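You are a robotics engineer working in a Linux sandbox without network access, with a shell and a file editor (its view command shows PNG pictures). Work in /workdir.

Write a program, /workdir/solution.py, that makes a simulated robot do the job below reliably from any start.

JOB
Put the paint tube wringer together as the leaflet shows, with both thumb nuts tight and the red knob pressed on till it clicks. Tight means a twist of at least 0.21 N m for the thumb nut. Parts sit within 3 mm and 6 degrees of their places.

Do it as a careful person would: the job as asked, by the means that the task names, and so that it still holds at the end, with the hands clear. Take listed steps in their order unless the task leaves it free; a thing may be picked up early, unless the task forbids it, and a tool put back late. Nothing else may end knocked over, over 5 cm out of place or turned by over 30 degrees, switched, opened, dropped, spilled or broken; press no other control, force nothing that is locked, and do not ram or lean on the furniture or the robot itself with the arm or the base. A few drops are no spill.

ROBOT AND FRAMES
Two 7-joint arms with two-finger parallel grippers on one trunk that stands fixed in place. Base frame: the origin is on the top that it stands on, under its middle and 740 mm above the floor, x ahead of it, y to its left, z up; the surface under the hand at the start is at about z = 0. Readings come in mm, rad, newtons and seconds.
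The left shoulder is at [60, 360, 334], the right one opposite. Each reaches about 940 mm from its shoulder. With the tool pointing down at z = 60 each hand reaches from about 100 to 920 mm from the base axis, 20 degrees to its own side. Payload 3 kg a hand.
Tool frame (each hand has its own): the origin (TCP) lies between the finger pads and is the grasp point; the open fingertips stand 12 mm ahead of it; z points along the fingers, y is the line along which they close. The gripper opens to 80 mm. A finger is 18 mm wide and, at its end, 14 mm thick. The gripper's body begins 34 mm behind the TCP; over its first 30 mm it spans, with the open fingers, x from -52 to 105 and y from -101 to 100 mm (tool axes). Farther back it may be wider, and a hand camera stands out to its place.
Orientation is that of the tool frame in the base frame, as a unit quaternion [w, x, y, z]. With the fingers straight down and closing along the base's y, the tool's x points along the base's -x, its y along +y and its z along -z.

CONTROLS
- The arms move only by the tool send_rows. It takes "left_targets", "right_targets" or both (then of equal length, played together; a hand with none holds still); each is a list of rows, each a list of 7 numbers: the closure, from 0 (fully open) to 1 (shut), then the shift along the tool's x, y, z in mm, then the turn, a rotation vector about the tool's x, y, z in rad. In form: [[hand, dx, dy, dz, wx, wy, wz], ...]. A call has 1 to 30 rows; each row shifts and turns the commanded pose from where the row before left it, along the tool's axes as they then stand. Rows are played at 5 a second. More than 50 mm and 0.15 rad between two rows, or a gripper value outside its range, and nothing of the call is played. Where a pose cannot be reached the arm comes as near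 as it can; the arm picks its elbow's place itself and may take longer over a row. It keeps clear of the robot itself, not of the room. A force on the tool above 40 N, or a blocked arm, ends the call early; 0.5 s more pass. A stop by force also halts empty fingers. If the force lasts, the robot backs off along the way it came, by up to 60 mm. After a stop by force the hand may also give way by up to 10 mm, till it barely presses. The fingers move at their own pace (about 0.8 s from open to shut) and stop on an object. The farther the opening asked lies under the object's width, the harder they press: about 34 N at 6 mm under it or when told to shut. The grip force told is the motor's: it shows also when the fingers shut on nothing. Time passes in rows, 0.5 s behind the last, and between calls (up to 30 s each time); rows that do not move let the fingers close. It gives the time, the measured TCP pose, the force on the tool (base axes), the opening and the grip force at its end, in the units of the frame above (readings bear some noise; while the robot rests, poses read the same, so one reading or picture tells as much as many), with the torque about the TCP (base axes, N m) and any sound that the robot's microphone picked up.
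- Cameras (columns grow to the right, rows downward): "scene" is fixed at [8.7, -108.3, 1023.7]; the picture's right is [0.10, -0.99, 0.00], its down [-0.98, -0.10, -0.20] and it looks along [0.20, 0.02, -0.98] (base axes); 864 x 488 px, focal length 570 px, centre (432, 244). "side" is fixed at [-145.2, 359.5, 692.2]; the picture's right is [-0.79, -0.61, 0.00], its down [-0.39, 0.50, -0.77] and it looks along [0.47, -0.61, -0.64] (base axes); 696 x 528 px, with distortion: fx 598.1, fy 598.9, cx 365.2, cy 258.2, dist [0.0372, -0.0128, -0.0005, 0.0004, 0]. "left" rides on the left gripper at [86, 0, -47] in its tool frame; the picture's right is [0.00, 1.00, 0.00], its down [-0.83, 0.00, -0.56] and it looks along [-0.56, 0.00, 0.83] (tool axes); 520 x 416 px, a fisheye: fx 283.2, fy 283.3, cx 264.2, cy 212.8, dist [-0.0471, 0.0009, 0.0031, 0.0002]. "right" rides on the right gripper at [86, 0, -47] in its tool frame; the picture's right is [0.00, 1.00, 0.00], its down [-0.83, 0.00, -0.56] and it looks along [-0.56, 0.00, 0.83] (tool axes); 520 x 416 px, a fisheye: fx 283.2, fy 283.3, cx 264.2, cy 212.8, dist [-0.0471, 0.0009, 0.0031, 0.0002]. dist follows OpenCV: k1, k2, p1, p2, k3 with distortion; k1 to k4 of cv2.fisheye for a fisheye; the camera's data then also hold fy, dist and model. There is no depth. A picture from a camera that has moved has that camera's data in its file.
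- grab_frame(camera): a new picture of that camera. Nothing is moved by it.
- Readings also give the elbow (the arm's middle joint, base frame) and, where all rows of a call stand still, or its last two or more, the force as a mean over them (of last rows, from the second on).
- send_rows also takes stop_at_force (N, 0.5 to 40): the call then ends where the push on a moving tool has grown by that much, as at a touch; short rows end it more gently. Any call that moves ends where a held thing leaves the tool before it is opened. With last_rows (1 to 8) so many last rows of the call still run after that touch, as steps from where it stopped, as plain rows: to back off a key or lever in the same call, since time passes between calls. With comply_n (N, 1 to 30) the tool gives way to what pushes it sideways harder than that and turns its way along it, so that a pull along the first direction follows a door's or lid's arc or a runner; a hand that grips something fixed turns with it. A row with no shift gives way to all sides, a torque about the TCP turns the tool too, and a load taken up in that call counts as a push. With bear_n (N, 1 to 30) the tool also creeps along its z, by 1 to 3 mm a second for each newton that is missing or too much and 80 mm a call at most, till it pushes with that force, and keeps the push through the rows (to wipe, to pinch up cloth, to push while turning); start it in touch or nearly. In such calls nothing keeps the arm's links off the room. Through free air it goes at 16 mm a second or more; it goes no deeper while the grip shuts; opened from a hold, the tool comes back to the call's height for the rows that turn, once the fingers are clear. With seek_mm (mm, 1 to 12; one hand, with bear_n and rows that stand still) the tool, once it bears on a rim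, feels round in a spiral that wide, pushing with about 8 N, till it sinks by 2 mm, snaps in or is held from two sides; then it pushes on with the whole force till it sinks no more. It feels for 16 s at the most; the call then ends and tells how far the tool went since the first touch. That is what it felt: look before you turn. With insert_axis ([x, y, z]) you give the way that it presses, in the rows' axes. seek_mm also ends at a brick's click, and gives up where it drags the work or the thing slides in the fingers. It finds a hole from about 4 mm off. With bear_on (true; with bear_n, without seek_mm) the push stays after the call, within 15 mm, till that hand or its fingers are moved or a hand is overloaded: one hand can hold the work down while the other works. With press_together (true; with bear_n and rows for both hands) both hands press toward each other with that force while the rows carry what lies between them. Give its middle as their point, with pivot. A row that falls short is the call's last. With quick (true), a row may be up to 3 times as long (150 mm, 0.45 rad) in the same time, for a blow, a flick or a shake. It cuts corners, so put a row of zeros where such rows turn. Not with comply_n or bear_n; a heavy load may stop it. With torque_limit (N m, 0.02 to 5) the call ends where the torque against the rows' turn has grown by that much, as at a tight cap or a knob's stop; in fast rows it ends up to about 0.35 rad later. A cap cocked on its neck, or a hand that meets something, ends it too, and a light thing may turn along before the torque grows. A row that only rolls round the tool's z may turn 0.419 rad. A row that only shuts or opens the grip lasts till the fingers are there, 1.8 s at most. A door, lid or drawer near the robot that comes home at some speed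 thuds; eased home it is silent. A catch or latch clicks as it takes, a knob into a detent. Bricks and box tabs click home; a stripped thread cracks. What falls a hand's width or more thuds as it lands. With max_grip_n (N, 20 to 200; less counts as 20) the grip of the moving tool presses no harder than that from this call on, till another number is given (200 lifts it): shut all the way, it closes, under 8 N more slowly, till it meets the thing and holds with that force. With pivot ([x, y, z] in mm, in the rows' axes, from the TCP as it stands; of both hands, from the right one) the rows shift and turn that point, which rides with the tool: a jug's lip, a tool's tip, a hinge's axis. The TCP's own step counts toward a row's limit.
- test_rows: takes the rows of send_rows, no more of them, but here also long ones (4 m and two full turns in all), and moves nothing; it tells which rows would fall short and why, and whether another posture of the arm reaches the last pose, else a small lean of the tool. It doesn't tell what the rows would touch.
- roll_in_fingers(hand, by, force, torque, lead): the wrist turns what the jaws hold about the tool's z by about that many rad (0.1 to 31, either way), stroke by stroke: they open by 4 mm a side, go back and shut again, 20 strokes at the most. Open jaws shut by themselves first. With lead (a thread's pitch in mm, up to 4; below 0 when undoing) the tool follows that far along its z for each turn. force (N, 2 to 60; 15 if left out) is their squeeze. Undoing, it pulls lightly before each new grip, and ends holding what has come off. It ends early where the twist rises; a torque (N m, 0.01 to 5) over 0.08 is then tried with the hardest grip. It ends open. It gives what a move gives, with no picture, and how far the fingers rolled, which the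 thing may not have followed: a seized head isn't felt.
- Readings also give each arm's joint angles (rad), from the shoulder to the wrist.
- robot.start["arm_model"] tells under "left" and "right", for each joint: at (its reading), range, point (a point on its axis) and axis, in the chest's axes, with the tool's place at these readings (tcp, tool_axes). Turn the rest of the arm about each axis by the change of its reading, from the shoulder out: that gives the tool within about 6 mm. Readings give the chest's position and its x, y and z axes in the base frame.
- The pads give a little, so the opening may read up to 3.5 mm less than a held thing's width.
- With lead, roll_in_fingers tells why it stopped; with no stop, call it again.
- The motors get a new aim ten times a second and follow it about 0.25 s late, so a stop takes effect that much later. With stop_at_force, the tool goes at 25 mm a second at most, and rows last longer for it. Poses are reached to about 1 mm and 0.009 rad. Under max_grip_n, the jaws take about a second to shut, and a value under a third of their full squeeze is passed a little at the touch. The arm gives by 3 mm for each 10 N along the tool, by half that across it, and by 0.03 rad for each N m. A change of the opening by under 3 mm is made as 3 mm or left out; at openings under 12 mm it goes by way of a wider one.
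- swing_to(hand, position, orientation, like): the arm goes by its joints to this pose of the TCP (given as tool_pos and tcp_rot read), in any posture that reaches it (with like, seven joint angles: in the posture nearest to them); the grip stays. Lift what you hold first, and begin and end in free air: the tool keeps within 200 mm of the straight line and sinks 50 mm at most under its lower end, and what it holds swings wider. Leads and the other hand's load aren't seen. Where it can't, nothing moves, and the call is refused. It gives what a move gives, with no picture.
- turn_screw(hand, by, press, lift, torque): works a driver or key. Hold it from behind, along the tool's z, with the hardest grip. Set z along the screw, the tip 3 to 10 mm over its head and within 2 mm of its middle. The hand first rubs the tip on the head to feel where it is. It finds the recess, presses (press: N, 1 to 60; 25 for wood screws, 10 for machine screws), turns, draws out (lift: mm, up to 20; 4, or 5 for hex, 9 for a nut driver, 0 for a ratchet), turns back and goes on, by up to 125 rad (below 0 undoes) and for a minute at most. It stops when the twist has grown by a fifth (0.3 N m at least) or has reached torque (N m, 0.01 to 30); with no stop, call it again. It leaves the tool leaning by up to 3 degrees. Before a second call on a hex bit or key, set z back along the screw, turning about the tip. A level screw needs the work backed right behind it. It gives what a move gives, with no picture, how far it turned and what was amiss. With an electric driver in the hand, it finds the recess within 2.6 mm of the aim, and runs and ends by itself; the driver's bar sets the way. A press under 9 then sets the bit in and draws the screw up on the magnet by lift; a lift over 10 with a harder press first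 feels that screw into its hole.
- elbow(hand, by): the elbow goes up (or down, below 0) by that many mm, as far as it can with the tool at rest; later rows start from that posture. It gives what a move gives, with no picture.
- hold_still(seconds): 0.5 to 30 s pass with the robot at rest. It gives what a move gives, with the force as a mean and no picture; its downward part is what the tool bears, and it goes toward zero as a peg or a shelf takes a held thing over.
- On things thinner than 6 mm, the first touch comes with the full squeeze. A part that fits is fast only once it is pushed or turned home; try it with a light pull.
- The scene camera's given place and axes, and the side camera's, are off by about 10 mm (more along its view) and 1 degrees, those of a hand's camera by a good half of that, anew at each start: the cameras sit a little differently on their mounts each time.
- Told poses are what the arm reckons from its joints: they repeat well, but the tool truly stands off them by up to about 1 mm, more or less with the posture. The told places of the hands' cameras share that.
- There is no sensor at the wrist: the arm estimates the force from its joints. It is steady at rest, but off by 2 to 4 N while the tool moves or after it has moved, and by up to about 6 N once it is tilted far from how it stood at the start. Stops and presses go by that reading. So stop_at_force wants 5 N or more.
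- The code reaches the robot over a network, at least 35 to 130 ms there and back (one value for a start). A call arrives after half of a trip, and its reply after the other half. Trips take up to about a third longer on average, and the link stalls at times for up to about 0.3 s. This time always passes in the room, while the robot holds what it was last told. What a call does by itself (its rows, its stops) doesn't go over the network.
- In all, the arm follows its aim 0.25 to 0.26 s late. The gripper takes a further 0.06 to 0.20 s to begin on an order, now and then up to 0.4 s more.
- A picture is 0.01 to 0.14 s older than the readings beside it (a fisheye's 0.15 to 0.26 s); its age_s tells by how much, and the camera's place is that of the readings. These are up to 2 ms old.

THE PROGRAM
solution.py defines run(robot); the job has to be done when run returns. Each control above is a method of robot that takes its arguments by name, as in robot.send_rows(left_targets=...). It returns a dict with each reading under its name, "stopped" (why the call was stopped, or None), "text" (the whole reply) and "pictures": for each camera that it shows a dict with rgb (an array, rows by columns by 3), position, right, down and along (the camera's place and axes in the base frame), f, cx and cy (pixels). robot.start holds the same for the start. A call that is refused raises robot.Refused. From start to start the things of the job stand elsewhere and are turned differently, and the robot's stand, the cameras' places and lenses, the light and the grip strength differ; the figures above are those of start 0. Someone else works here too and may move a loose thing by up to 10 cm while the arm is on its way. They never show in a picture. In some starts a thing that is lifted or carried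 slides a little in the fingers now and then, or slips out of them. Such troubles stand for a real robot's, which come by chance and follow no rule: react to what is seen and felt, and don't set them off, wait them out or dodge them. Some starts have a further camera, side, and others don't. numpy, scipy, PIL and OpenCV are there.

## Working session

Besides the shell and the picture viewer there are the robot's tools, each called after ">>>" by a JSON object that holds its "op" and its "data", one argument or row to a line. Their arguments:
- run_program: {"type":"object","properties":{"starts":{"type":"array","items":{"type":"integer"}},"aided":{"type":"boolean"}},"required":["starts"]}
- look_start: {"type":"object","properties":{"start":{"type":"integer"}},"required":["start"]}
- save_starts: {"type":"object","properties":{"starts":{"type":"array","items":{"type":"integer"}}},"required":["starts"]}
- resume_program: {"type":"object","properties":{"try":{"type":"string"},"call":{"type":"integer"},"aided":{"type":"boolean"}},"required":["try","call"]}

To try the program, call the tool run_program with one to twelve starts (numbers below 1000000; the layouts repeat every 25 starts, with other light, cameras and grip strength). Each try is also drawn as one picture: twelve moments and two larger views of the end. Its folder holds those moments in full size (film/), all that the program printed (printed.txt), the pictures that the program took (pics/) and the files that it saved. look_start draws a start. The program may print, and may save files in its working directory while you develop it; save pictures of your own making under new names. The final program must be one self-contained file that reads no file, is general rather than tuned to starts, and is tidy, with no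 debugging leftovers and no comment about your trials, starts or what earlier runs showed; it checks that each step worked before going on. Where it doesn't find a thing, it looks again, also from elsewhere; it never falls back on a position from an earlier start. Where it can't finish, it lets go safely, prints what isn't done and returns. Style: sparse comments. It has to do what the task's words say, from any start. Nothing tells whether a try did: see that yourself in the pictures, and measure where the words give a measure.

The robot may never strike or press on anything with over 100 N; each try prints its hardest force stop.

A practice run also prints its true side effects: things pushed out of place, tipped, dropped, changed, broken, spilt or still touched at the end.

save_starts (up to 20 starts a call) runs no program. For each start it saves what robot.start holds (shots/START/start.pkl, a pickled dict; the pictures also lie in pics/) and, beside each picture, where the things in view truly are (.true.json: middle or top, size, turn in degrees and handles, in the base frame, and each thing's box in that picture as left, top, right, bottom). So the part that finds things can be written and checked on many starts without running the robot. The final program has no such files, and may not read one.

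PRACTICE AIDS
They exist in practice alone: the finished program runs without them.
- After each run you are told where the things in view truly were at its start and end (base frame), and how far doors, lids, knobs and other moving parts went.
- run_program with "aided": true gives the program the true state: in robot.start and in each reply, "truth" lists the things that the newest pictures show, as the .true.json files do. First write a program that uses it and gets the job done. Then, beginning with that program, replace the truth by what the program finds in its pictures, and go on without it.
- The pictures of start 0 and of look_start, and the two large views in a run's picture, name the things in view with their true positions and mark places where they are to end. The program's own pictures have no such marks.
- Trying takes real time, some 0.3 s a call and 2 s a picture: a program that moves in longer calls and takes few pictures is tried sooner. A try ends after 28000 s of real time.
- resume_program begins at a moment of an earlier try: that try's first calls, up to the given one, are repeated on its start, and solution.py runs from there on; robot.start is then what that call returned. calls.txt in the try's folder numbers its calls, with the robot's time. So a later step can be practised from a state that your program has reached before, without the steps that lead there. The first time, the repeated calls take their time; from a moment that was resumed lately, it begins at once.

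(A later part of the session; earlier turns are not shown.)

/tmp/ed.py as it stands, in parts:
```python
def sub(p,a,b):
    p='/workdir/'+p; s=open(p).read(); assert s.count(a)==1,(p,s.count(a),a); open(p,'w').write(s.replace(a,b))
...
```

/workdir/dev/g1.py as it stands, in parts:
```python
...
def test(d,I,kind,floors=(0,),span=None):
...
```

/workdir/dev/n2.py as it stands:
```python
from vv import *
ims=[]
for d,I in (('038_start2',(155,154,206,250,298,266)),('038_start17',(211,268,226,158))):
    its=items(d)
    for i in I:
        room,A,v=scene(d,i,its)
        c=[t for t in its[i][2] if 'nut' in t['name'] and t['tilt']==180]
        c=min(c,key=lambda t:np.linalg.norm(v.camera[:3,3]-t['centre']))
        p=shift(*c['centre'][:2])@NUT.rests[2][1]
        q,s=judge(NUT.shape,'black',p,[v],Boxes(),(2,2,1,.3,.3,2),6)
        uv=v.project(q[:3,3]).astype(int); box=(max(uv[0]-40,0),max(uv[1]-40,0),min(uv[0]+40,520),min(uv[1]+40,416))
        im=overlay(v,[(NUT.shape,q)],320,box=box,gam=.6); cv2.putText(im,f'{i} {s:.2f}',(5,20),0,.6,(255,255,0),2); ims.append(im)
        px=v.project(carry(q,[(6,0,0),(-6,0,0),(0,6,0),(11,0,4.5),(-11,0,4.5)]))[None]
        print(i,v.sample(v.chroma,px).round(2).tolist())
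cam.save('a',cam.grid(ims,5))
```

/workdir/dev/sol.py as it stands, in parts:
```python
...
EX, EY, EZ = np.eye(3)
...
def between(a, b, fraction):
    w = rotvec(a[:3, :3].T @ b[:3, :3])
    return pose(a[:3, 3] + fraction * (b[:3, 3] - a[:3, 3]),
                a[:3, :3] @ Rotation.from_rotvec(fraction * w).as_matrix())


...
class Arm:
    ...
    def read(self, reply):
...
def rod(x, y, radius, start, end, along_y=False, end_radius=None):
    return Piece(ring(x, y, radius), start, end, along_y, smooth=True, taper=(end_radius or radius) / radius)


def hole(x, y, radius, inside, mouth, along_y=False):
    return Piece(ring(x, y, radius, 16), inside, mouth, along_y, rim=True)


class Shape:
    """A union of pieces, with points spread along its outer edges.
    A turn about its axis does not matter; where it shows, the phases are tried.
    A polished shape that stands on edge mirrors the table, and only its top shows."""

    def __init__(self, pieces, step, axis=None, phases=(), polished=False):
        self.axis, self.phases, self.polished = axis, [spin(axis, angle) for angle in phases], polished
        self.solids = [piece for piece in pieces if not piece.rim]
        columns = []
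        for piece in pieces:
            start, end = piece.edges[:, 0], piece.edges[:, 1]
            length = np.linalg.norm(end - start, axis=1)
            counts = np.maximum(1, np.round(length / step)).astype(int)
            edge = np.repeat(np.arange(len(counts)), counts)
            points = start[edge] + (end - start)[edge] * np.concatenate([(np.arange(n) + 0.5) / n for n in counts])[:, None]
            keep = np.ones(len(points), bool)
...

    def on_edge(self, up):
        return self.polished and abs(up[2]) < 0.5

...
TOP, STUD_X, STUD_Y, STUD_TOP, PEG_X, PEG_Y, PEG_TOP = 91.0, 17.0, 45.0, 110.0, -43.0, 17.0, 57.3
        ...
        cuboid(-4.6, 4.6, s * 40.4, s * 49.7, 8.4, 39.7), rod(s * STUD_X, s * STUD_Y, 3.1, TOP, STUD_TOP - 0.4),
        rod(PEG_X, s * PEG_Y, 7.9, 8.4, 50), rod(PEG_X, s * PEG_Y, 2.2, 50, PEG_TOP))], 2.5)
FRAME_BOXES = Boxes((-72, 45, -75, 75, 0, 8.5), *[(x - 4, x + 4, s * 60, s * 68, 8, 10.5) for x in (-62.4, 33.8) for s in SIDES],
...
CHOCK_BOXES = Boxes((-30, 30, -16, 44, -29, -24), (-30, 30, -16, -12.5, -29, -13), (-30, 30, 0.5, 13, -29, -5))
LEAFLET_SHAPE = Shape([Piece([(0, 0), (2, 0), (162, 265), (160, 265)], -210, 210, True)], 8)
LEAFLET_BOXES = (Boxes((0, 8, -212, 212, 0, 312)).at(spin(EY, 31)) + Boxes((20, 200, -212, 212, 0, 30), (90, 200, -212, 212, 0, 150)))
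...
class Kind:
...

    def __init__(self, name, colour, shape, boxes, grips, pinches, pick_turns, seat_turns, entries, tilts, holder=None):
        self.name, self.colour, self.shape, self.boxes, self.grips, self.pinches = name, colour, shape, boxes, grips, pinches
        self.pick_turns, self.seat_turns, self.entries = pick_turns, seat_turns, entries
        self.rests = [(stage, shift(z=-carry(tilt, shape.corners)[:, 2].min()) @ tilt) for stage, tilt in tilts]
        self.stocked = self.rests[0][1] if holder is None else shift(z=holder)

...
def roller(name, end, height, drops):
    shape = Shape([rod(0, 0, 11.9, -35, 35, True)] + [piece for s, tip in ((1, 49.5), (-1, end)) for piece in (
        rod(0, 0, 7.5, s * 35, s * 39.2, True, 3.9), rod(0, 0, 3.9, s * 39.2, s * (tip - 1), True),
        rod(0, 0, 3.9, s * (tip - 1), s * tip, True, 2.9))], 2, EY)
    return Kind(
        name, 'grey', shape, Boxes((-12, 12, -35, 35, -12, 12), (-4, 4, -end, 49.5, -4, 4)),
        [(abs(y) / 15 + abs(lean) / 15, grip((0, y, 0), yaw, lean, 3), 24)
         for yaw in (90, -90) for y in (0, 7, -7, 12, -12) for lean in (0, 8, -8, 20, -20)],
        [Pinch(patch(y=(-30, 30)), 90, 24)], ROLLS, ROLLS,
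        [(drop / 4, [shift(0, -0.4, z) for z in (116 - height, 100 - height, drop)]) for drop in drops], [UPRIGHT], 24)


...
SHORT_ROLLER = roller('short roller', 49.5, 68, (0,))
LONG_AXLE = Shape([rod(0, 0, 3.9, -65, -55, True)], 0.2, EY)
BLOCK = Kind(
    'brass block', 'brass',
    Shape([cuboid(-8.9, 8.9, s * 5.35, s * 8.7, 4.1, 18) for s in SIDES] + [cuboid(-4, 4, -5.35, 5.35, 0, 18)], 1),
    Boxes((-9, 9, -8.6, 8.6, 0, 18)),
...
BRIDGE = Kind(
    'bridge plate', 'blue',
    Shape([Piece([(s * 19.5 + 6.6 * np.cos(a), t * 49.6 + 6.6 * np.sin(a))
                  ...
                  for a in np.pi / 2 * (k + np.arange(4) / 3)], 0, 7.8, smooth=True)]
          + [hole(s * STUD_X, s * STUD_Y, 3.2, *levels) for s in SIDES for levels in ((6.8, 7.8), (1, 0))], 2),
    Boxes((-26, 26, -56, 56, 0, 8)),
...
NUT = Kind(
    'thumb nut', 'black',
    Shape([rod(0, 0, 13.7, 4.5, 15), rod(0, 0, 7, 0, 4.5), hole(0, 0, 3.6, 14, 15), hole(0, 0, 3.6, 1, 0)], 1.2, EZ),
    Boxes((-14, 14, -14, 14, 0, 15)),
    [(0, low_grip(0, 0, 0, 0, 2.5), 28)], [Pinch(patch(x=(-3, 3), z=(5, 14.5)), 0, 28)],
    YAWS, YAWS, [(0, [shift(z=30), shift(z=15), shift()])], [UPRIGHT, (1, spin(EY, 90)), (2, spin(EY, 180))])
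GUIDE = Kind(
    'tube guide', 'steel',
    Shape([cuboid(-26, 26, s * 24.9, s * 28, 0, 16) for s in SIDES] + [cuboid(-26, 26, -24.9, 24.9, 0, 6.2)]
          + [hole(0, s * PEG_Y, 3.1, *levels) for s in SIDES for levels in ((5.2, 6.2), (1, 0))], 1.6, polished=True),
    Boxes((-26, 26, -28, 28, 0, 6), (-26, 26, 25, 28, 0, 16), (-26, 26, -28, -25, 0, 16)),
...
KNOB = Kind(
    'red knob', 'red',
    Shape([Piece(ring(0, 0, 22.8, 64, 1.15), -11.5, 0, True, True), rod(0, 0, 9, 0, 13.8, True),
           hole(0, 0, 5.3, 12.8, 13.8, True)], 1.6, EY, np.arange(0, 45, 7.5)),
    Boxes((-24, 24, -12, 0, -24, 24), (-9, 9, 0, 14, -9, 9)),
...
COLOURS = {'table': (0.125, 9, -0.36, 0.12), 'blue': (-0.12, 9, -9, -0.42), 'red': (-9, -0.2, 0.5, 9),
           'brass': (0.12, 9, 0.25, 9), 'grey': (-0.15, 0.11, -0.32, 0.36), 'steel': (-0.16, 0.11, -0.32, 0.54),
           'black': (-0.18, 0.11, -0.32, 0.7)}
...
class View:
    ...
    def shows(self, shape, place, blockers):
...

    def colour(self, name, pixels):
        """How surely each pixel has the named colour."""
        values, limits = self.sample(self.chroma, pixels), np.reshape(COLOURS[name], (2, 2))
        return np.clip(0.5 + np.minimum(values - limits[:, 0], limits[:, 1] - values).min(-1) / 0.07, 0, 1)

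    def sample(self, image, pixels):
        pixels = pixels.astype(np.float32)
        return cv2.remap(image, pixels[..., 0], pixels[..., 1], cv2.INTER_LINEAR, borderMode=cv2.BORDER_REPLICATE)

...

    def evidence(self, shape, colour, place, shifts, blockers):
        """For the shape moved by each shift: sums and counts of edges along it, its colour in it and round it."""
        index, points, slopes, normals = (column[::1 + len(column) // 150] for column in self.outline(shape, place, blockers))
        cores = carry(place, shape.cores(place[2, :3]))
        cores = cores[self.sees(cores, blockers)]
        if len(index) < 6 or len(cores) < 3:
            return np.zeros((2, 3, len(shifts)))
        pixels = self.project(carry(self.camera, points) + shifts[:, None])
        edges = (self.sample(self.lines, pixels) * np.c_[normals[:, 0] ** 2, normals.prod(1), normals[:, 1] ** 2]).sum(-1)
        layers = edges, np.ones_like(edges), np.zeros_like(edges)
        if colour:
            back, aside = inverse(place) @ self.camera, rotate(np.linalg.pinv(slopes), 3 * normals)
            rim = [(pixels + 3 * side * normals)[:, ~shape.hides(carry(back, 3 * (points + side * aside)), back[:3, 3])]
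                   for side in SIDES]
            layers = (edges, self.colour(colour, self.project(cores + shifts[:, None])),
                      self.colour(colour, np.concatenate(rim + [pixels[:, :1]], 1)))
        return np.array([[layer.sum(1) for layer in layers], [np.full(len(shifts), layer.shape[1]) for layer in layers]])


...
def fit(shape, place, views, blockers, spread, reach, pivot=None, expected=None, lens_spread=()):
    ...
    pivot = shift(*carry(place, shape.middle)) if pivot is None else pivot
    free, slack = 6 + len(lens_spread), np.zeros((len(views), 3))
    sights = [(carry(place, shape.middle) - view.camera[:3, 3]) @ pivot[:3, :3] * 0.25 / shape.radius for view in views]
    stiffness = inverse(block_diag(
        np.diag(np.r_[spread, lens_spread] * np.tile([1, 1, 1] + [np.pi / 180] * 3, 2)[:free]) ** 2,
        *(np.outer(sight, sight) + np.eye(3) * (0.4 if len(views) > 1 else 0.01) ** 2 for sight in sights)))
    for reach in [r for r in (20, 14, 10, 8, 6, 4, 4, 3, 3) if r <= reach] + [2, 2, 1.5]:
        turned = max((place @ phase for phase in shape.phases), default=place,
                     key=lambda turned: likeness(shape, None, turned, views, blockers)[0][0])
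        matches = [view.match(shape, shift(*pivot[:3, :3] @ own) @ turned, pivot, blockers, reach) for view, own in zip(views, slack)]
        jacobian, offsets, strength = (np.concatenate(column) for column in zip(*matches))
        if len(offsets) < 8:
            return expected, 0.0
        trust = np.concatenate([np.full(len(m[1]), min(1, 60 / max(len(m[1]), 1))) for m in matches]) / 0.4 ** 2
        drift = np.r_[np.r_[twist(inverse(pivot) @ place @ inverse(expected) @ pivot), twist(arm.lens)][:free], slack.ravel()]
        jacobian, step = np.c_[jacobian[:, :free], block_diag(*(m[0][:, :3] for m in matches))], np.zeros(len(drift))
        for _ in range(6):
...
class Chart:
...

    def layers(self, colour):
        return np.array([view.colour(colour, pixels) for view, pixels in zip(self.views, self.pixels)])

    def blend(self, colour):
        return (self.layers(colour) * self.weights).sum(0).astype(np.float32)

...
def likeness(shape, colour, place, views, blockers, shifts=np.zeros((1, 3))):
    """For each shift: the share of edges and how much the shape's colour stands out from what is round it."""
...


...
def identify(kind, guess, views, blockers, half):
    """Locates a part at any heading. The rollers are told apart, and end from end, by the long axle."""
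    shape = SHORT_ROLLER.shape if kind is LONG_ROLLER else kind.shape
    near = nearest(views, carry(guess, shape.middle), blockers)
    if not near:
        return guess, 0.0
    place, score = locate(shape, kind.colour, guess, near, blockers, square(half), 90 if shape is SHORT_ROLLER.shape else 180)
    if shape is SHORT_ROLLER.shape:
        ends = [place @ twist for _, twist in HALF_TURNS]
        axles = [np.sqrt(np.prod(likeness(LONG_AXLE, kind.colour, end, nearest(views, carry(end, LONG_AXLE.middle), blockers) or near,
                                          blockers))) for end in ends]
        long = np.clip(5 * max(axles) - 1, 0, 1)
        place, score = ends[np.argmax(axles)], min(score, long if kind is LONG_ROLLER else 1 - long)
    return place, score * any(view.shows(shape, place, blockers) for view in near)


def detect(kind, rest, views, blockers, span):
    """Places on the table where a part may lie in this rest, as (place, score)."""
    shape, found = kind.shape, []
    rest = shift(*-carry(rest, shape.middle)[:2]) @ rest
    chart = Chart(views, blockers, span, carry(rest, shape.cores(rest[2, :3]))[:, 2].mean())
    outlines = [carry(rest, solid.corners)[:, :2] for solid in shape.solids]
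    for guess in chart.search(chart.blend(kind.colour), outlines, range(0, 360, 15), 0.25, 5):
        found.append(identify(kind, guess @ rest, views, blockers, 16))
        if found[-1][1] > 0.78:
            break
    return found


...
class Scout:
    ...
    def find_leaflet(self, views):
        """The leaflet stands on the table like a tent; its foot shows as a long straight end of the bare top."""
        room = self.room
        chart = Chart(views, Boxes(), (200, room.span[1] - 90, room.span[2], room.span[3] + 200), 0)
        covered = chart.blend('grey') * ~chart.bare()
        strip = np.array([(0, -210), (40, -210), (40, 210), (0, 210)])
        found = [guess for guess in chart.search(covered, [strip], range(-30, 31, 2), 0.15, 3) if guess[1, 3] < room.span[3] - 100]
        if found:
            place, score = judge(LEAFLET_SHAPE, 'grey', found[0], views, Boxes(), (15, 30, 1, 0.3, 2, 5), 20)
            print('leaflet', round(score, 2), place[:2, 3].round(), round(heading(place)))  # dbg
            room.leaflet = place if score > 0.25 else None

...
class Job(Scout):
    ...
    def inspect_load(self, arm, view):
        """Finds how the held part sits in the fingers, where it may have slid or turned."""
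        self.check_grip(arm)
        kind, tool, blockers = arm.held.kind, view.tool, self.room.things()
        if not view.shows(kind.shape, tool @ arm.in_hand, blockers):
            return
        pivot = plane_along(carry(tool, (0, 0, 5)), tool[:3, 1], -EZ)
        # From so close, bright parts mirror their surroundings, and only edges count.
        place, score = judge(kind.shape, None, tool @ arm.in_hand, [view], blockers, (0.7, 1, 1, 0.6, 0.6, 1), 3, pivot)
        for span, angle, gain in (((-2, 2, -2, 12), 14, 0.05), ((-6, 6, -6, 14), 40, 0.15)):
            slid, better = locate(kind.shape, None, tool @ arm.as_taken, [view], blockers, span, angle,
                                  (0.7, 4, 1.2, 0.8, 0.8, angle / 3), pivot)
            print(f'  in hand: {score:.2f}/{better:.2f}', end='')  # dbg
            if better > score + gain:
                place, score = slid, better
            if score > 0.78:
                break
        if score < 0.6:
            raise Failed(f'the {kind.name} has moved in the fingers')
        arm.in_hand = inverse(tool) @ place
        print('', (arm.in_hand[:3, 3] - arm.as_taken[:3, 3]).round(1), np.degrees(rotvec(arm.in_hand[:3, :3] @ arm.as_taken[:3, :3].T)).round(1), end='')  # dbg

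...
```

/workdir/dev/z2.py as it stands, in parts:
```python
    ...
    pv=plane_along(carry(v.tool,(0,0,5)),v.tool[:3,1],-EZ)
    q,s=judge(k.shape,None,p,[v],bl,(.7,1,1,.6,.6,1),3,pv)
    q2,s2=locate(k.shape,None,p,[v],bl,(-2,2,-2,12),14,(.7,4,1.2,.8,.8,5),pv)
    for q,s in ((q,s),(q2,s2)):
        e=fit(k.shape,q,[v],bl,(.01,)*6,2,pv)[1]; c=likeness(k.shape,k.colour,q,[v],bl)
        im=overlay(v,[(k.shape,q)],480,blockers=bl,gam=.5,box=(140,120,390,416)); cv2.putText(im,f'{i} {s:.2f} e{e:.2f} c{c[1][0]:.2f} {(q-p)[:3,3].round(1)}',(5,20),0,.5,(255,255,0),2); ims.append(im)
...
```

View /workdir/out/a.png

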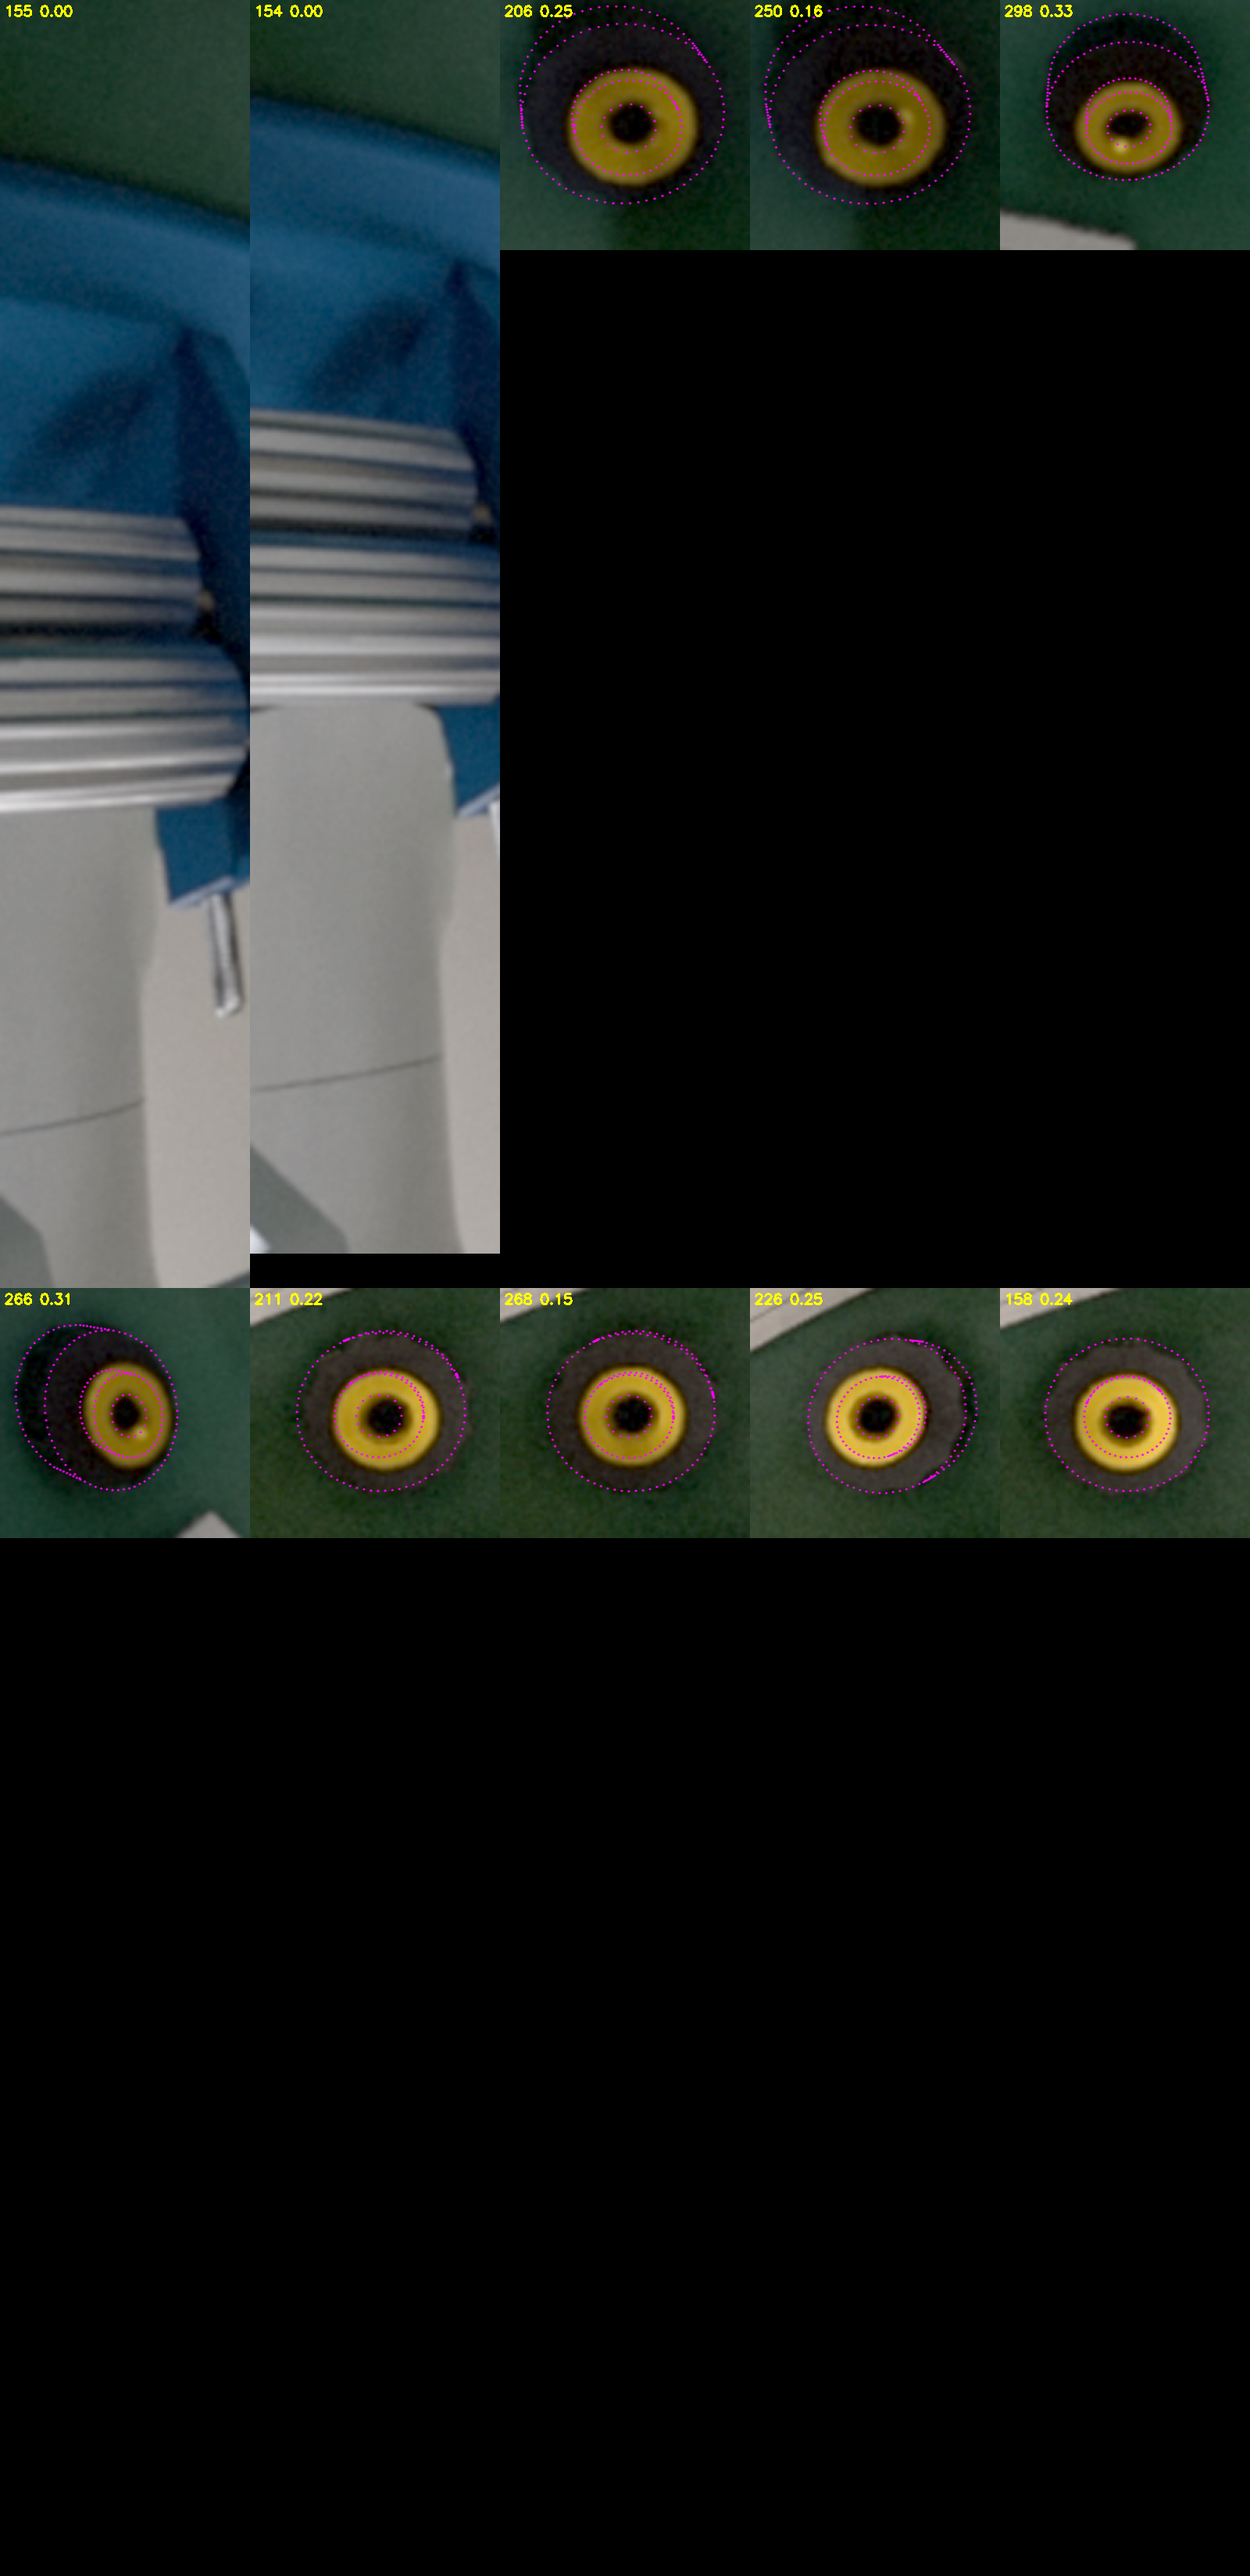

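```bash
cd /workdir; grep -n "drag" runs/03[5-8]_start*/out.txt | cut -c1-330; cat /tmp/ed.py; cat dev/r_d.py
```

```text
runs/037_start3/out.txt:18:  drag from [ 0.4 -0.3 -0. ] [-70.   0.   0.] [ 0.6 -0.5 -2.4]
runs/037_start3/out.txt:19:  drag to [  0.7   0.8 -10.8] [ 0.6  0.  -2. ] None
runs/037_start3/out.txt:24:  drag from [ 0.4 -0.3  0.5] [-12. -69.   0.] [ 0.   1.  -1.4]
runs/037_start3/out.txt:25:  drag to [0.  1.9 0.6] [2.3 4.  8. ] None
runs/037_start3/out.txt:28:  drag from [ 0.1  0.2 -9.9] [ 35. -61.   0.] [ 1.9  0.9 -2.4]
runs/037_start3/out.txt:29:  drag to [ 0.   1.6 -9.8] [1.5 3.5 7.4] None
runs/037_start3/out.txt:32:  drag from [ 0.1 -0.3  3.1] [-12.  69.   0.] [2.7 1.  0.3]
runs/037_start3/out.txt:33:  drag to [ 0.  -2.2  2.6] [ 5.  -3.2  8.4] None
runs/037_start3/out.txt:36:  drag from [0.7 0.3 0.2] [70.  0.  0.] [ 1.8 -0.6 -1.3]
runs/037_start3/out.txt:37:  drag to [-57.2  -0.5   0.1] [ 1.3 -0.4  0.4] stopped in row 5 (right hand): the force on the tool passed its limit at 40 N (the readings are from after the stop); the commanded pose is now the measured one
runs/038_start17/out.txt:40:  drag from [ 0.4 -0.4  0.8] [-12.  69.   0.] [-0.9 -0.2  1.4]
runs/038_start17/out.txt:41:  drag to [  5.8 -33.8  -0.8] [-0.7 -0.1  5.1] stopped in row 9 (right hand): the force on the tool passed its limit at 40 N (the readings are from after the stop); the commanded pose is now the measured one
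runs/038_start17/out.txt:45:  drag from [ 0.3 -0.4  0.6] [12. 69.  0.] [ 0.1 -0.5  1.7]
runs/038_start17/out.txt:46:  drag to [-10.3 -61.    0.3] [ 0.4 -0.2  1.5] stopped in row 4 (right hand): the force on the tool changed by as much as was asked; the commanded pose now lies on the row's line, as far along as the tool got
runs/038_start17/out.txt:50:  drag from [-0.4  0.7 -0.2] [ 35. -61.   0.] [-1.5  1.   3.4]
runs/038_start17/out.txt:51:  drag to [-31.5  54.3   0. ] [-2.1  0.   2.7] stopped in row 3 (right hand): the force on the tool passed its limit at 40 N (the readings are from after the stop); the commanded pose is now the measured one
runs/038_start17/out.txt:55:  drag from [ 0.3 -0.4  0.6] [12. 69.  0.] [ 1.4 -1.6  1.4]
runs/038_start17/out.txt:56:  drag to [ -4.9 -27.6   0.6] [ 0.4 -1.9  1.3] stopped in row 10 (right hand): the force on the tool changed by as much as was asked; the commanded pose now lies on the row's line, as far along as the tool got
runs/038_start17/out.txt:60:  drag from [-0.2 -0.3 -0.3] [ 12. -69.   0.] [-0.5  1.1  2.9]
runs/038_start17/out.txt:61:  drag to [-4.5 20.2 -0.3] [ 1.5 -2.1  3.4] stopped in row 12 (right hand): the force on the tool changed by as much as was asked; the commanded pose now lies on the row's line, as far along as the tool got
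runs/038_start17/out.txt:65:  drag from [ 0.1  0.4 -0.3] [-54.  45.   0.] [-0.5 -1.   0.7]
runs/038_start17/out.txt:66:  drag to [ 0.2 -1.1 -0.3] [ 1.8 -3.3  6.9] None
runs/038_start2/out.txt:128:  drag from [-0.6 -0.4  0.4] [-35. -61.   0.] [-0.3 -0.5  0.8]
runs/038_start2/out.txt:129:  drag to [0.6 0.8 0.1] [-0.1  4.   8.5] None
def sub(p,a,b):
    p='/workdir/'+p; s=open(p).read(); assert s.count(a)==1,(p,s.count(a),a); open(p,'w').write(s.replace(a,b))
def between(p,a,b,new):
    p='/workdir/'+p; s=open(p).read(); i=s.index(a); j=s.index(b,i); open(p,'w').write(s[:i]+new+s[j:])
def run(robot):
    np.set_printoptions(suppress=True)
    job = Job(_Spy(robot)); job.survey(); room = job.room
    def truth(kind):
        return [(t['centre'], t['yaw'], t['tilt']) for t in robot.grab_frame(camera='right')['truth'] if t['name'].split()[-1] in kind.name or kind is BLOCK and 'block' in t['name']]
    p = next(p for p in room.parts if p.kind is SHORT_ROLLER)
    job.grips = {}
    move = None
    while move is None: move = job.hover(job.shifts_of([p], room))
    job.take(move); job.lift(move.arm); job.put_down(move.arm, move.rest, False)
    for kind in (SHORT_ROLLER, BRIDGE, GUIDE, BLOCK, NUT):
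        p = next(p for p in room.parts if p.kind is kind); _b.print(kind.name, p.middle.round(), round(heading(p.place)))
        try: job.draw_out(p); _b.print('no way')
        except Failed as e:
            job.empty_hands(); _b.print(truth(kind)); job.recover(kind, shift(z=500))
```

```bash
cd /workdir; grep -n -B6 -A5 "passed its limit" runs/038_start17/log.txt | cut -c1-520 | head -40; sed -n 34,70p runs/038_start17/out.txt | cut -c1-160
```

```text
482-    clock: 396.9 | right_tool_pos: [434.9, -389.7, 70.4] | right_tcp_rot: [-0.131, -0.002, 0.991, -0.001] | right_wrist_force: [-1.1, 0.0, 1.9] | right_moment: [0.03, -0.24, 0.15] | right_gripper_width: 0.0 | right_finger_force: 21.6 | right_joint angles: [2.29, -0.262, -2.426, 2.606, -0.356, 0.634, 0.185] | right_elbow: [194.0, -431.0, 623.1]
483-241 test_rows 65104717320719, 0.0, 4.895553464013125e-19, 0.0], [1.0, 2.9352970411891874, 17.234135677713596, 0.7865104717321003, 0.0, 4.895553464013125e-19, 0.0], [1.0, 2.9352970411891874, 17.234135677713653, 0.7865104717320719, 0.0, 4.895553464013125e-19, 0.0]]} 
484-    every row is in reach
485-242 send_rows  -0.00010560393028885804, 0.00037061259420028125], [1.0, -1.2775372949063808, -0.02056448714711223, 4.707511124159737, -0.0002505940361326356, -0.00010560393028883322, 0.00037061259420028157], [1.0, 0.0, 0.0, 0.0, 0.0, 0.0, 0.0]], 'stop_at_force': 6} 
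486-    clock: 399.3 | right_tool_pos: [435.5, -390.3, 36.4] | right_tcp_rot: [-0.131, 0.001, 0.991, -0.001] | right_wrist_force: [-0.9, -0.2, 1.4] | right_moment: [0.14, -0.02, 0.06] | right_gripper_width: 0.0 | right_finger_force: 22.3 | right_joint angles: [2.272, -0.41, -2.454, 2.567, -0.574, 0.593, 0.346] | right_elbow: [219.0, -467.0, 598.0] | right joints allow a turn about the tool's z of: [1.92, -4.363] | stopped in row 9 (right hand): the force on the tool changed by as much as was asked; the commanded po
487-243 send_rows 28857906717e-17, -2.5907536735120583e-19], [1.0, 0.849474743867006, 4.92252454983128, 0.2171283395595367, -4.480014292911183e-20, -1.03328857906717e-17, -2.5907536735120583e-19], [1.0, 0.0, 0.0, 0.0, 0.0, 0.0, 0.0]], 'bear_n': 8, 'stop_at_force': 15} 
488:    clock: 401.6 | right_tool_pos: [428.7, -354.8, 34.8] | right_tcp_rot: [-0.131, 0.001, 0.991, -0.004] | right_wrist_force: [-0.7, -0.1, 5.1] | right_moment: [-0.05, -0.21, 0.04] | right_gripper_width: 0.0 | right_finger_force: 0.0 | right_joint angles: [2.318, -0.417, -2.423, 2.59, -0.583, 0.581, 0.435] | right_elbow: [225.0, -459.0, 598.0] | right joints allow a turn about the tool's z of: [1.92, -4.538] | stops so far: 1, the hardest at 40 N | stopped in row 9 (right hand): the force on the tool passed its
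489-244 hold_still {'seconds': 0.5} 
490-    clock: 402.7 | right_tool_pos: [428.7, -354.8, 34.9] | right_tcp_rot: [-0.131, 0.001, 0.991, -0.004] | right_wrist_force: [-0.6, 0.2, 3.9] | right_mean force: [-0.67, 0.17, 4.15] | right_moment: [-0.03, -0.21, 0.03] | right_gripper_width: 0.0 | right_finger_force: 0.0 | right_joint angles: [2.316, -0.417, -2.421, 2.59, -0.583, 0.581, 0.435] | right_elbow: [225.0, -459.0, 598.0] | stops so far: 1, the hardest at 40 N
491-245 send_rows {'right_targets': [[0.9125, 0.0, 0.0, 0.0, 0.0, 0.0, 0.0]]} 
492-    clock: 403.7 | right_tool_pos: [428.7, -354.9, 34.9] | right_tcp_rot: [-0.131, 0.001, 0.991, -0.004] | right_wrist_force: [-0.7, -0.3, 3.1] | right_mean force: [-0.69, -0.06, 3.19] | right_moment: [-0.03, -0.21, 0.04] | right_gripper_width: 8.0 | right_finger_force: 0.2 | right_joint angles: [2.316, -0.417, -2.421, 2.59, -0.583, 0.581, 0.435] | right_elbow: [225.0, -459.0, 598.0] | right joints allow a turn about the tool's z of: [1.92, -4.538] | stops so far: 1, the hardest at 40 N
493-246 send_rows {'right_targets': [[0.9125, 0.0, 0.0, 0.0, 0.0, 0.0, 0.0], [0.9125, 0.0, 0.0, 0.0, 0.0, 0.0, 0.0]]} 
--
626-    clock: 555.6 | right_tool_pos: [418.9, -334.9, 71.2] | right_tcp_rot: [0.001, 0.002, 1.0, -0.001] | right_wrist_force: [-0.4, -0.8, 0.1] | right_moment: [0.1, -0.22, 0.23] | right_gripper_width: 0.0 | right_finger_force: 21.6 | right_joint angles: [1.585, 0.578, -1.246, 2.724, 1.236, 0.579, -0.777] | right_elbow: [135.0, -164.0, 583.9] | stops so far: 1, the hardest at 40 N
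627-313 test_rows 2004, -0.0019999960000144004], [1.0, -8.75, -15.155444566227686, 0.0, 0.0, 0.0, 0.0], [1.0, -8.75, -15.155444566227686, 0.0, 0.0, 0.0, 0.0], [1.0, -8.75, -15.15544456622763, 0.0, 0.0, 0.0, 0.0], [1.0, -8.75, -15.155444566227686, 0.0, 0.0, 0.0, 0.0]]} 
628-    every row is in reach
629-314 send_rows , 0.00019999960000143977, -0.00039999920000287977], [1.0, -0.03410181881611152, 0.031644935600468216, 4.924032864917002, -0.00019999960000144053, 0.0001999996000014407, -0.000399999200002881], [1.0, 0.0, 0.0, 0.0, 0.0, 0.0, 0.0]], 'stop_at_force': 6} 
630-    clock: 558.0 | right_tool_pos: [418.9, -333.9, 35.8] | right_tcp_rot: [0.0, 0.001, 1.0, 0.0] | right_wrist_force: [-1.5, 1.0, 3.4] | right_moment: [0.02, -0.1, 0.13] | right_gripper_width: 0.0 | right_finger_force: 22.0 | right_joint angles: [1.414, 0.642, -1.04, 2.67, 1.393, 0.553, -0.885] | right_elbow: [165.1, -151.0, 562.1] | right joints allow a turn about the tool's z of: [2.967, -4.538] | stops so far: 1, the hardest at 40 N | stopped in row 9 (right hand): the force on the tool changed by as much as
631-315 send_rows e-19], [1.0, -2.508655245382556, -4.325118363676779, 0.0, 0.0, 0.0, 1.1622657350430708e-19], [1.0, -2.508655245382556, -4.325118363676836, 0.0, 0.0, 0.0, 1.1622657350430708e-19], [1.0, 0.0, 0.0, 0.0, 0.0, 0.0, 0.0]], 'bear_n': 8, 'stop_at_force': 15} 
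632:    clock: 559.2 | right_tool_pos: [422.8, -340.9, 36.0] | right_tcp_rot: [0.001, 0.002, 1.0, 0.001] | right_wrist_force: [-2.1, 0.0, 2.7] | right_moment: [-0.03, -0.13, -0.01] | right_gripper_width: 0.0 | right_finger_force: 0.0 | right_joint angles: [1.386, 0.648, -1.038, 2.662, 1.391, 0.559, -0.904] | right_elbow: [171.0, -153.1, 561.0] | right joints allow a turn about the tool's z of: [2.967, -4.538] | stops so far: 2, the hardest at 40 N | stopped in row 3 (right hand): the force on the tool passed its li
633-316 hold_still {'seconds': 0.5} 
634-    clock: 560.3 | right_tool_pos: [422.8, -340.8, 36.0] | right_tcp_rot: [0.001, 0.002, 1.0, 0.001] | right_wrist_force: [-2.3, -0.5, 2.1] | right_mean force: [-2.15, -0.48, 2.18] | right_moment: [-0.02, -0.12, -0.01] | right_gripper_width: 0.0 | right_finger_force: 0.4 | right_joint angles: [1.386, 0.648, -1.038, 2.662, 1.391, 0.559, -0.904] | right_elbow: [171.0, -153.1, 561.0] | stops so far: 2, the hardest at 40 N
635-317 send_rows {'right_targets': [[0.9125, 0.0, 0.0, 0.0, 0.0, 0.0, 0.0]]} 
636-    clock: 561.2 | right_tool_pos: [422.8, -340.7, 36.0] | right_tcp_rot: [0.001, 0.002, 1.0, 0.001] | right_wrist_force: [-2.4, -0.1, 1.7] | right_mean force: [-2.31, -0.19, 1.76] | right_moment: [0.0, -0.14, -0.03] | right_gripper_width: 6.0 | right_finger_force: 0.0 | right_joint angles: [1.386, 0.648, -1.038, 2.662, 1.391, 0.559, -0.904] | right_elbow: [171.0, -153.1, 561.0] | right joints allow a turn about the tool's z of: [2.967, -4.538] | stops so far: 2, the hardest at 40 N
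637-318 send_rows {'right_targets': [[0.9125, 0.0, 0.0, 0.0, 0.0, 0.0, 0.0], [0.9125, 0.0, 0.0, 0.0, 0.0, 0.0, 0.0]]} 
R R [dropped on purpose at [ 308. -343.  128.] ] dropped; trying again
the short roller slipped out of the fingers; looking again
[recover call 187] #28   seated: 0.59 1 [ 0.9 -1.3 -3.3] 5.5
#29 #30 #31   seated: 0.52 4 [-0.1  2.5 -3.5] 10.7
#32 #33 #34 short roller [(0.82, 432.0, -386.0), (0.66, -44.0, -643.0), (0.56, 432.0, -391.0)]
#35 #36 #37   examined [0.54, 0.78]
  drag from [ 0.4 -0.4  0.8] [-12.  69.   0.] [-0.9 -0.2  1.4]
  drag to [  5.8 -33.8  -0.8] [-0.7 -0.1  5.1] stopped in row 9 (right hand): the force on the tool passed its limit at 40 N (the readings are from after the st
the short roller had to be drawn into the open; looking again
[recover call 243] #38 #39 #40 short roller [(0.82, 419.0, -351.0), (0.56, 419.0, -353.0), (0.44, 140.0, -367.0)]
#41 #42 #43   examined [0.52, 0.81]
  drag from [ 0.3 -0.4  0.6] [12. 69.  0.] [ 0.1 -0.5  1.7]
  drag to [-10.3 -61.    0.3] [ 0.4 -0.2  1.5] stopped in row 4 (right hand): the force on the tool changed by as much as was asked; the commanded pose now lies
the short roller had to be drawn into the open; looking again
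[recover call 279] #44 #45 #46 short roller [(0.82, 422.0, -338.0), (0.58, 424.0, -339.0), (0.48, 505.0, -949.0)]
#47 #48 #49   examined [0.52, 0.79]
  drag from [-0.4  0.7 -0.2] [ 35. -61.   0.] [-1.5  1.   3.4]
  drag to [-31.5  54.3   0. ] [-2.1  0.   2.7] stopped in row 3 (right hand): the force on the tool passed its limit at 40 N (the readings are from after the st
the short roller had to be drawn into the open; looking again
[recover call 315] #50 #51 #52 short roller [(0.85, 423.0, -343.0), (0.61, 425.0, -342.0), (0.53, 234.0, -928.0)]
#53 #54 #55   examined [0.51, 0.8]
  drag from [ 0.3 -0.4  0.6] [12. 69.  0.] [ 1.4 -1.6  1.4]
  drag to [ -4.9 -27.6   0.6] [ 0.4 -1.9  1.3] stopped in row 10 (right hand): the force on the tool changed by as much as was asked; the commanded pose now lie
the short roller had to be drawn into the open; looking again
[recover call 351] #56 #57 #58 short roller [(0.82, 432.0, -300.0), (0.6, 433.0, -299.0), (0.44, 139.0, -365.0)]
#59 #60 #61   examined [0.51, 0.81]
  drag from [-0.2 -0.3 -0.3] [ 12. -69.   0.] [-0.5  1.1  2.9]
  drag to [-4.5 20.2 -0.3] [ 1.5 -2.1  3.4] stopped in row 12 (right hand): the force on the tool changed by as much as was asked; the commanded pose now lies o
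the short roller had to be drawn into the open; looking again
[recover call 387] #62 #63 #64 short roller [(0.83, 440.0, -347.0), (0.62, 442.0, -348.0), (0.51, -45.0, -618.0)]
#65 #66 #67   examined [0.49, 0.8]
  drag from [ 0.1  0.4 -0.3] [-54.  45.   0.] [-0.5 -1.   0.7]
  drag to [ 0.2 -1.1 -0.3] [ 1.8 -3.3  6.9] None
the short roller had to be drawn into the open; looking again
[recover call 421] #68 #69 #70 short roller [(0.83, 398.0, -304.0), (0.6, 399.0, -303.0), (0.43, 141.0, -358.0)]
#71 #72 #73   examined [0.53, 0.8]
#74 short roller right shift 16.7 at 866.9
```

```bash
cd /workdir; rm -rf /tmp/src_038; cp -r src /tmp/src_038; cat > /tmp/e1.py <<'E'
import sys,re; sys.path.insert(0,'/tmp')
from ed import *
sub('src/e_shapes.py','''    A polished shape that stands on edge mirrors the table, and only its top shows."""

    def __init__(self, pieces, step, axis=None, phases=(), polished=False):
''','''    A polished shape that stands on edge mirrors the table, and only its top shows."""

    def __init__(self, pieces, step, colour, axis=None, phases=(), polished=False, underside=None):
        self.colour, self.underside = colour, underside
''')
sub('src/e_shapes.py','''    def on_edge(self, up):''','''    def colourless(self):
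        shape = copy.copy(self)
        shape.colour = None
        return shape

    def colours(self, up):
        return [self.colour, self.underside] if self.underside and up[2] < 0.5 else [self.colour]

    def on_edge(self, up):''')
sub('src/e_shapes.py','2.2, 50, PEG_TOP))], 2.5)',"2.2, 50, PEG_TOP))], 2.5, 'blue')")
sub('src/e_shapes.py','-210, 210, True)], 8)',"-210, 210, True)], 8, 'grey')")
k='src/f_kinds.py'
sub(k,'name, colour, shape, boxes, grips, pinches, pick_turns','name, shape, boxes, grips, pinches, pick_turns')
sub(k,'self.name, self.colour, self.shape, self.boxes, self.grips, self.pinches = name, colour, shape, boxes','self.name, self.shape, self.boxes, self.grips, self.pinches = name, shape, boxes')
sub(k,"True, 2.9))], 2, EY)","True, 2.9))], 2, 'grey', EY)")
sub(k,"name, 'grey', shape,","name, shape,")
sub(k,"True)], 0.2, EY)","True)], 0.2, 'grey', EY)")
sub(k,"'brass block', 'brass',","'brass block',"); sub(k,"5.35, 0, 18)], 1),","5.35, 0, 18)], 1, 'brass'),")
sub(k,"'bridge plate', 'blue',","'bridge plate',"); sub(k,"(1, 0))], 2),","(1, 0))], 2, 'blue'),")
sub(k,"'thumb nut', 'black',","'thumb nut',")
sub(k,"rod(0, 0, 7, 0, 4.5), hole(0, 0, 3.6, 14, 15), hole(0, 0, 3.6, 1, 0)], 1.2, EZ),","rod(0, 0, 8.6, 0, 4.5), hole(0, 0, 3.6, 14, 15), hole(0, 0, 3.3, 1, 0)],\n          1.2, 'black', EZ, underside='brass'),")
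sub(k,"'tube guide', 'steel',","'tube guide',"); sub(k,"1.6, polished=True","1.6, 'steel', polished=True")
sub(k,"'red knob', 'red',","'red knob',"); sub(k,"1.6, EY, np.arange","1.6, 'red', EY, np.arange")
v='src/g_view.py'
between(v,'    def colour(self, name, pixels):','    def sample(','''    def colour(self, names, pixels):
        """How surely each pixel has one of the named colours."""
        values = self.sample(self.chroma, pixels)
        depths = [np.minimum(values - COLOURS[name][::2], COLOURS[name][1::2] - values).min(-1) for name in names]
        return np.clip(0.5 + np.max(depths, 0) / 0.07, 0, 1)

''')
sub(v,'def evidence(self, shape, colour, place','def evidence(self, shape, place')
sub(v,'        if colour:\n            back,','        if shape.colour:\n            colours = shape.colours(place[2, :3])\n            back,')
sub(v,'self.colour(colour, self.project','self.colour(colours, self.project'); sub(v,'self.colour(colour, np.conc','self.colour(colours, np.conc')
sub(v,'likeness(shape, None, turned','likeness(shape.colourless(), turned')
w='src/g_wfind.py'
sub(w,'''    def layers(self, colour):
        return np.array([view.colour(colour, pixels)''','''    def layers(self, *colours):
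        return np.array([view.colour(colours, pixels)''')
sub(w,'''    def blend(self, colour):
        return (self.layers(colour)''','''    def blend(self, *colours):
        return (self.layers(*colours)''')
sub(w,'chart.blend(kind.colour)','chart.blend(*shape.colours(rest[2, :3]))')
for f in (w,'src/i_survey.py','src/j_job.py'):
    p='/workdir/'+f; s=open(p).read()
    s=s.replace('shape, colour, ','shape, ').replace('kind.colour, ','').replace("LEAFLET_SHAPE, 'grey', ","LEAFLET_SHAPE, ").replace('kind.shape, None, ','shape, ')
    open(p,'w').write(s)
sub('src/j_job.py','''        # From so close, bright parts mirror their surroundings, and only edges count.
''','''        # From so close, bright parts mirror their surroundings, and only edges count.
        shape = kind.shape.colourless()
''')
E
python3 /tmp/e1.py; dev/build.sh; grep -n "colour" dev/sol.py | cut -c1-170; cd dev; sed -i "s/k.shape,k.colour,/k.shape,/g; s/k.shape,None,/k.shape.colourless(),/g" z.py z2.py; sed -i "s/NUT.shape,'black',/NUT.shape,/; s/(155,154,206/(206/" n2.py; python3 n2.py >/dev/null; cat > n3.py <<'E'
from g1 import *
test('038_start2',[205,206,207],NUT); test('038_start2',list(range(331,337)),NUT);test('038_start17',list(range(197,203)),NUT); test('038_start17',[185,186,187],NUT); test('038_start17',list(range(0,10)),NUT)
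E
python3 n3.py
```

```text
598:    def __init__(self, pieces, step, colour, axis=None, phases=(), polished=False, underside=None):
599:        self.colour, self.underside = colour, underside
633:    def colourless(self):
635:        shape.colour = None
638:    def colours(self, up):
639:        return [self.colour, self.underside] if self.underside and up[2] < 0.5 else [self.colour]
645:        """Points that are sure to show the shape's colour."""
901:    def colour(self, names, pixels):
902:        """How surely each pixel has one of the named colours."""
949:        """For the shape moved by each shift: sums and counts of edges along it, its colour in it and round it."""
958:        if shape.colour:
959:            colours = shape.colours(place[2, :3])
963:            layers = (edges, self.colour(colours, self.project(cores + shifts[:, None])),
964:                      self.colour(colours, np.concatenate(rim + [pixels[:, :1]], 1)))
986:                     key=lambda turned: likeness(shape.colourless(), turned, views, blockers)[0][0])
1032:    def layers(self, *colours):
1033:        return np.array([view.colour(colours, pixels) for view, pixels in zip(self.views, self.pixels)])
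1035:    def blend(self, *colours):
1036:        return (self.layers(*colours) * self.weights).sum(0).astype(np.float32)
1061:    """For each shift: the share of edges and how much the shape's colour stands out from what is round it."""
1068:    """Fits a shape and tells how well edges and colour bear it out, from 0 to 1."""
1124:    for guess in chart.search(chart.blend(*shape.colours(rest[2, :3])), outlines, range(0, 360, 15), 0.25, 5):
1779:        shape = kind.shape.colourless()
038_start2 [205, 206, 207] [([414.0, -220.0, 8.0], 34.0, 180), ([257.0, -341.0, 8.0], -86.0, 0)]
   0 0 [(0.46, [-62.0, -147.0, 7.0], 0), (0.46, [154.0, -159.0, 7.0], 0)]
   0 1 [(0.54, [397.0, -608.0, 14.0], 1), (0.54, [411.0, -215.0, 14.0], 147)]
   0 2 [(0.79, [415.0, -220.0, 7.0], 0)]
038_start2 [331, 332, 333, 334, 335, 336] [([414.0, -220.0, 8.0], 34.0, 180), ([403.0, -104.0, 8.0], -51.0, 180)]
   0 0 [(0.47, [161.0, -93.0, 8.0], 0), (0.45, [396.0, -616.0, 8.0], 0)]
   0 1 [(0.7, [401.0, -103.0, 13.0], -94), (0.63, [414.0, -217.0, 14.0], 174)]
   0 2 [(0.83, [403.0, -102.0, 8.0], 0)]
038_start17 [197, 198, 199, 200, 201, 202] [([460.0, -417.0, 8.0], 143.0, 180), ([327.0, -305.0, 106.0], 37.0, 0)]
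   0 0 [(0.51, [413.0, -430.0, 8.0], 0), (0.47, [393.0, -416.0, 8.0], 0)]
   0 1 [(0.73, [460.0, -419.0, 14.0], -138), (0.62, [393.0, -410.0, 13.0], -124)]
   0 2 [(0.87, [460.0, -418.0, 7.0], 0)]
038_start17 [185, 186, 187] [([460.0, -417.0, 8.0], 143.0, 180), ([327.0, -305.0, 106.0], 37.0, 0)]
   0 0 [(0.65, [457.0, -421.0, 7.0], 0), (0.47, [180.0, -145.0, 8.0], 0)]
   0 1 [(0.73, [136.0, -181.0, 14.0], -65), (0.7, [457.0, -421.0, 14.0], -113)]
   0 2 [(0.79, [459.0, -417.0, 7.0], 0)]
038_start17 [0, 1, 2, 3, 4, 5, 6, 7, 8, 9] [([169.0, -596.0, 8.0], 57.0, 0), ([171.0, -464.0, 8.0], -62.0, 0)]
   0 0 [(0.71, [175.0, -465.0, 7.0], 0), (0.71, [171.0, -593.0, 8.0], 0)]
   0 1 [(0.6, [76.0, -438.0, 13.0], 32), (0.54, [521.0, -630.0, 13.0], 96)]
   0 2 [(0.66, [168.0, -599.0, 8.0], 0), (0.63, [265.0, -591.0, 7.0], 0)]
```

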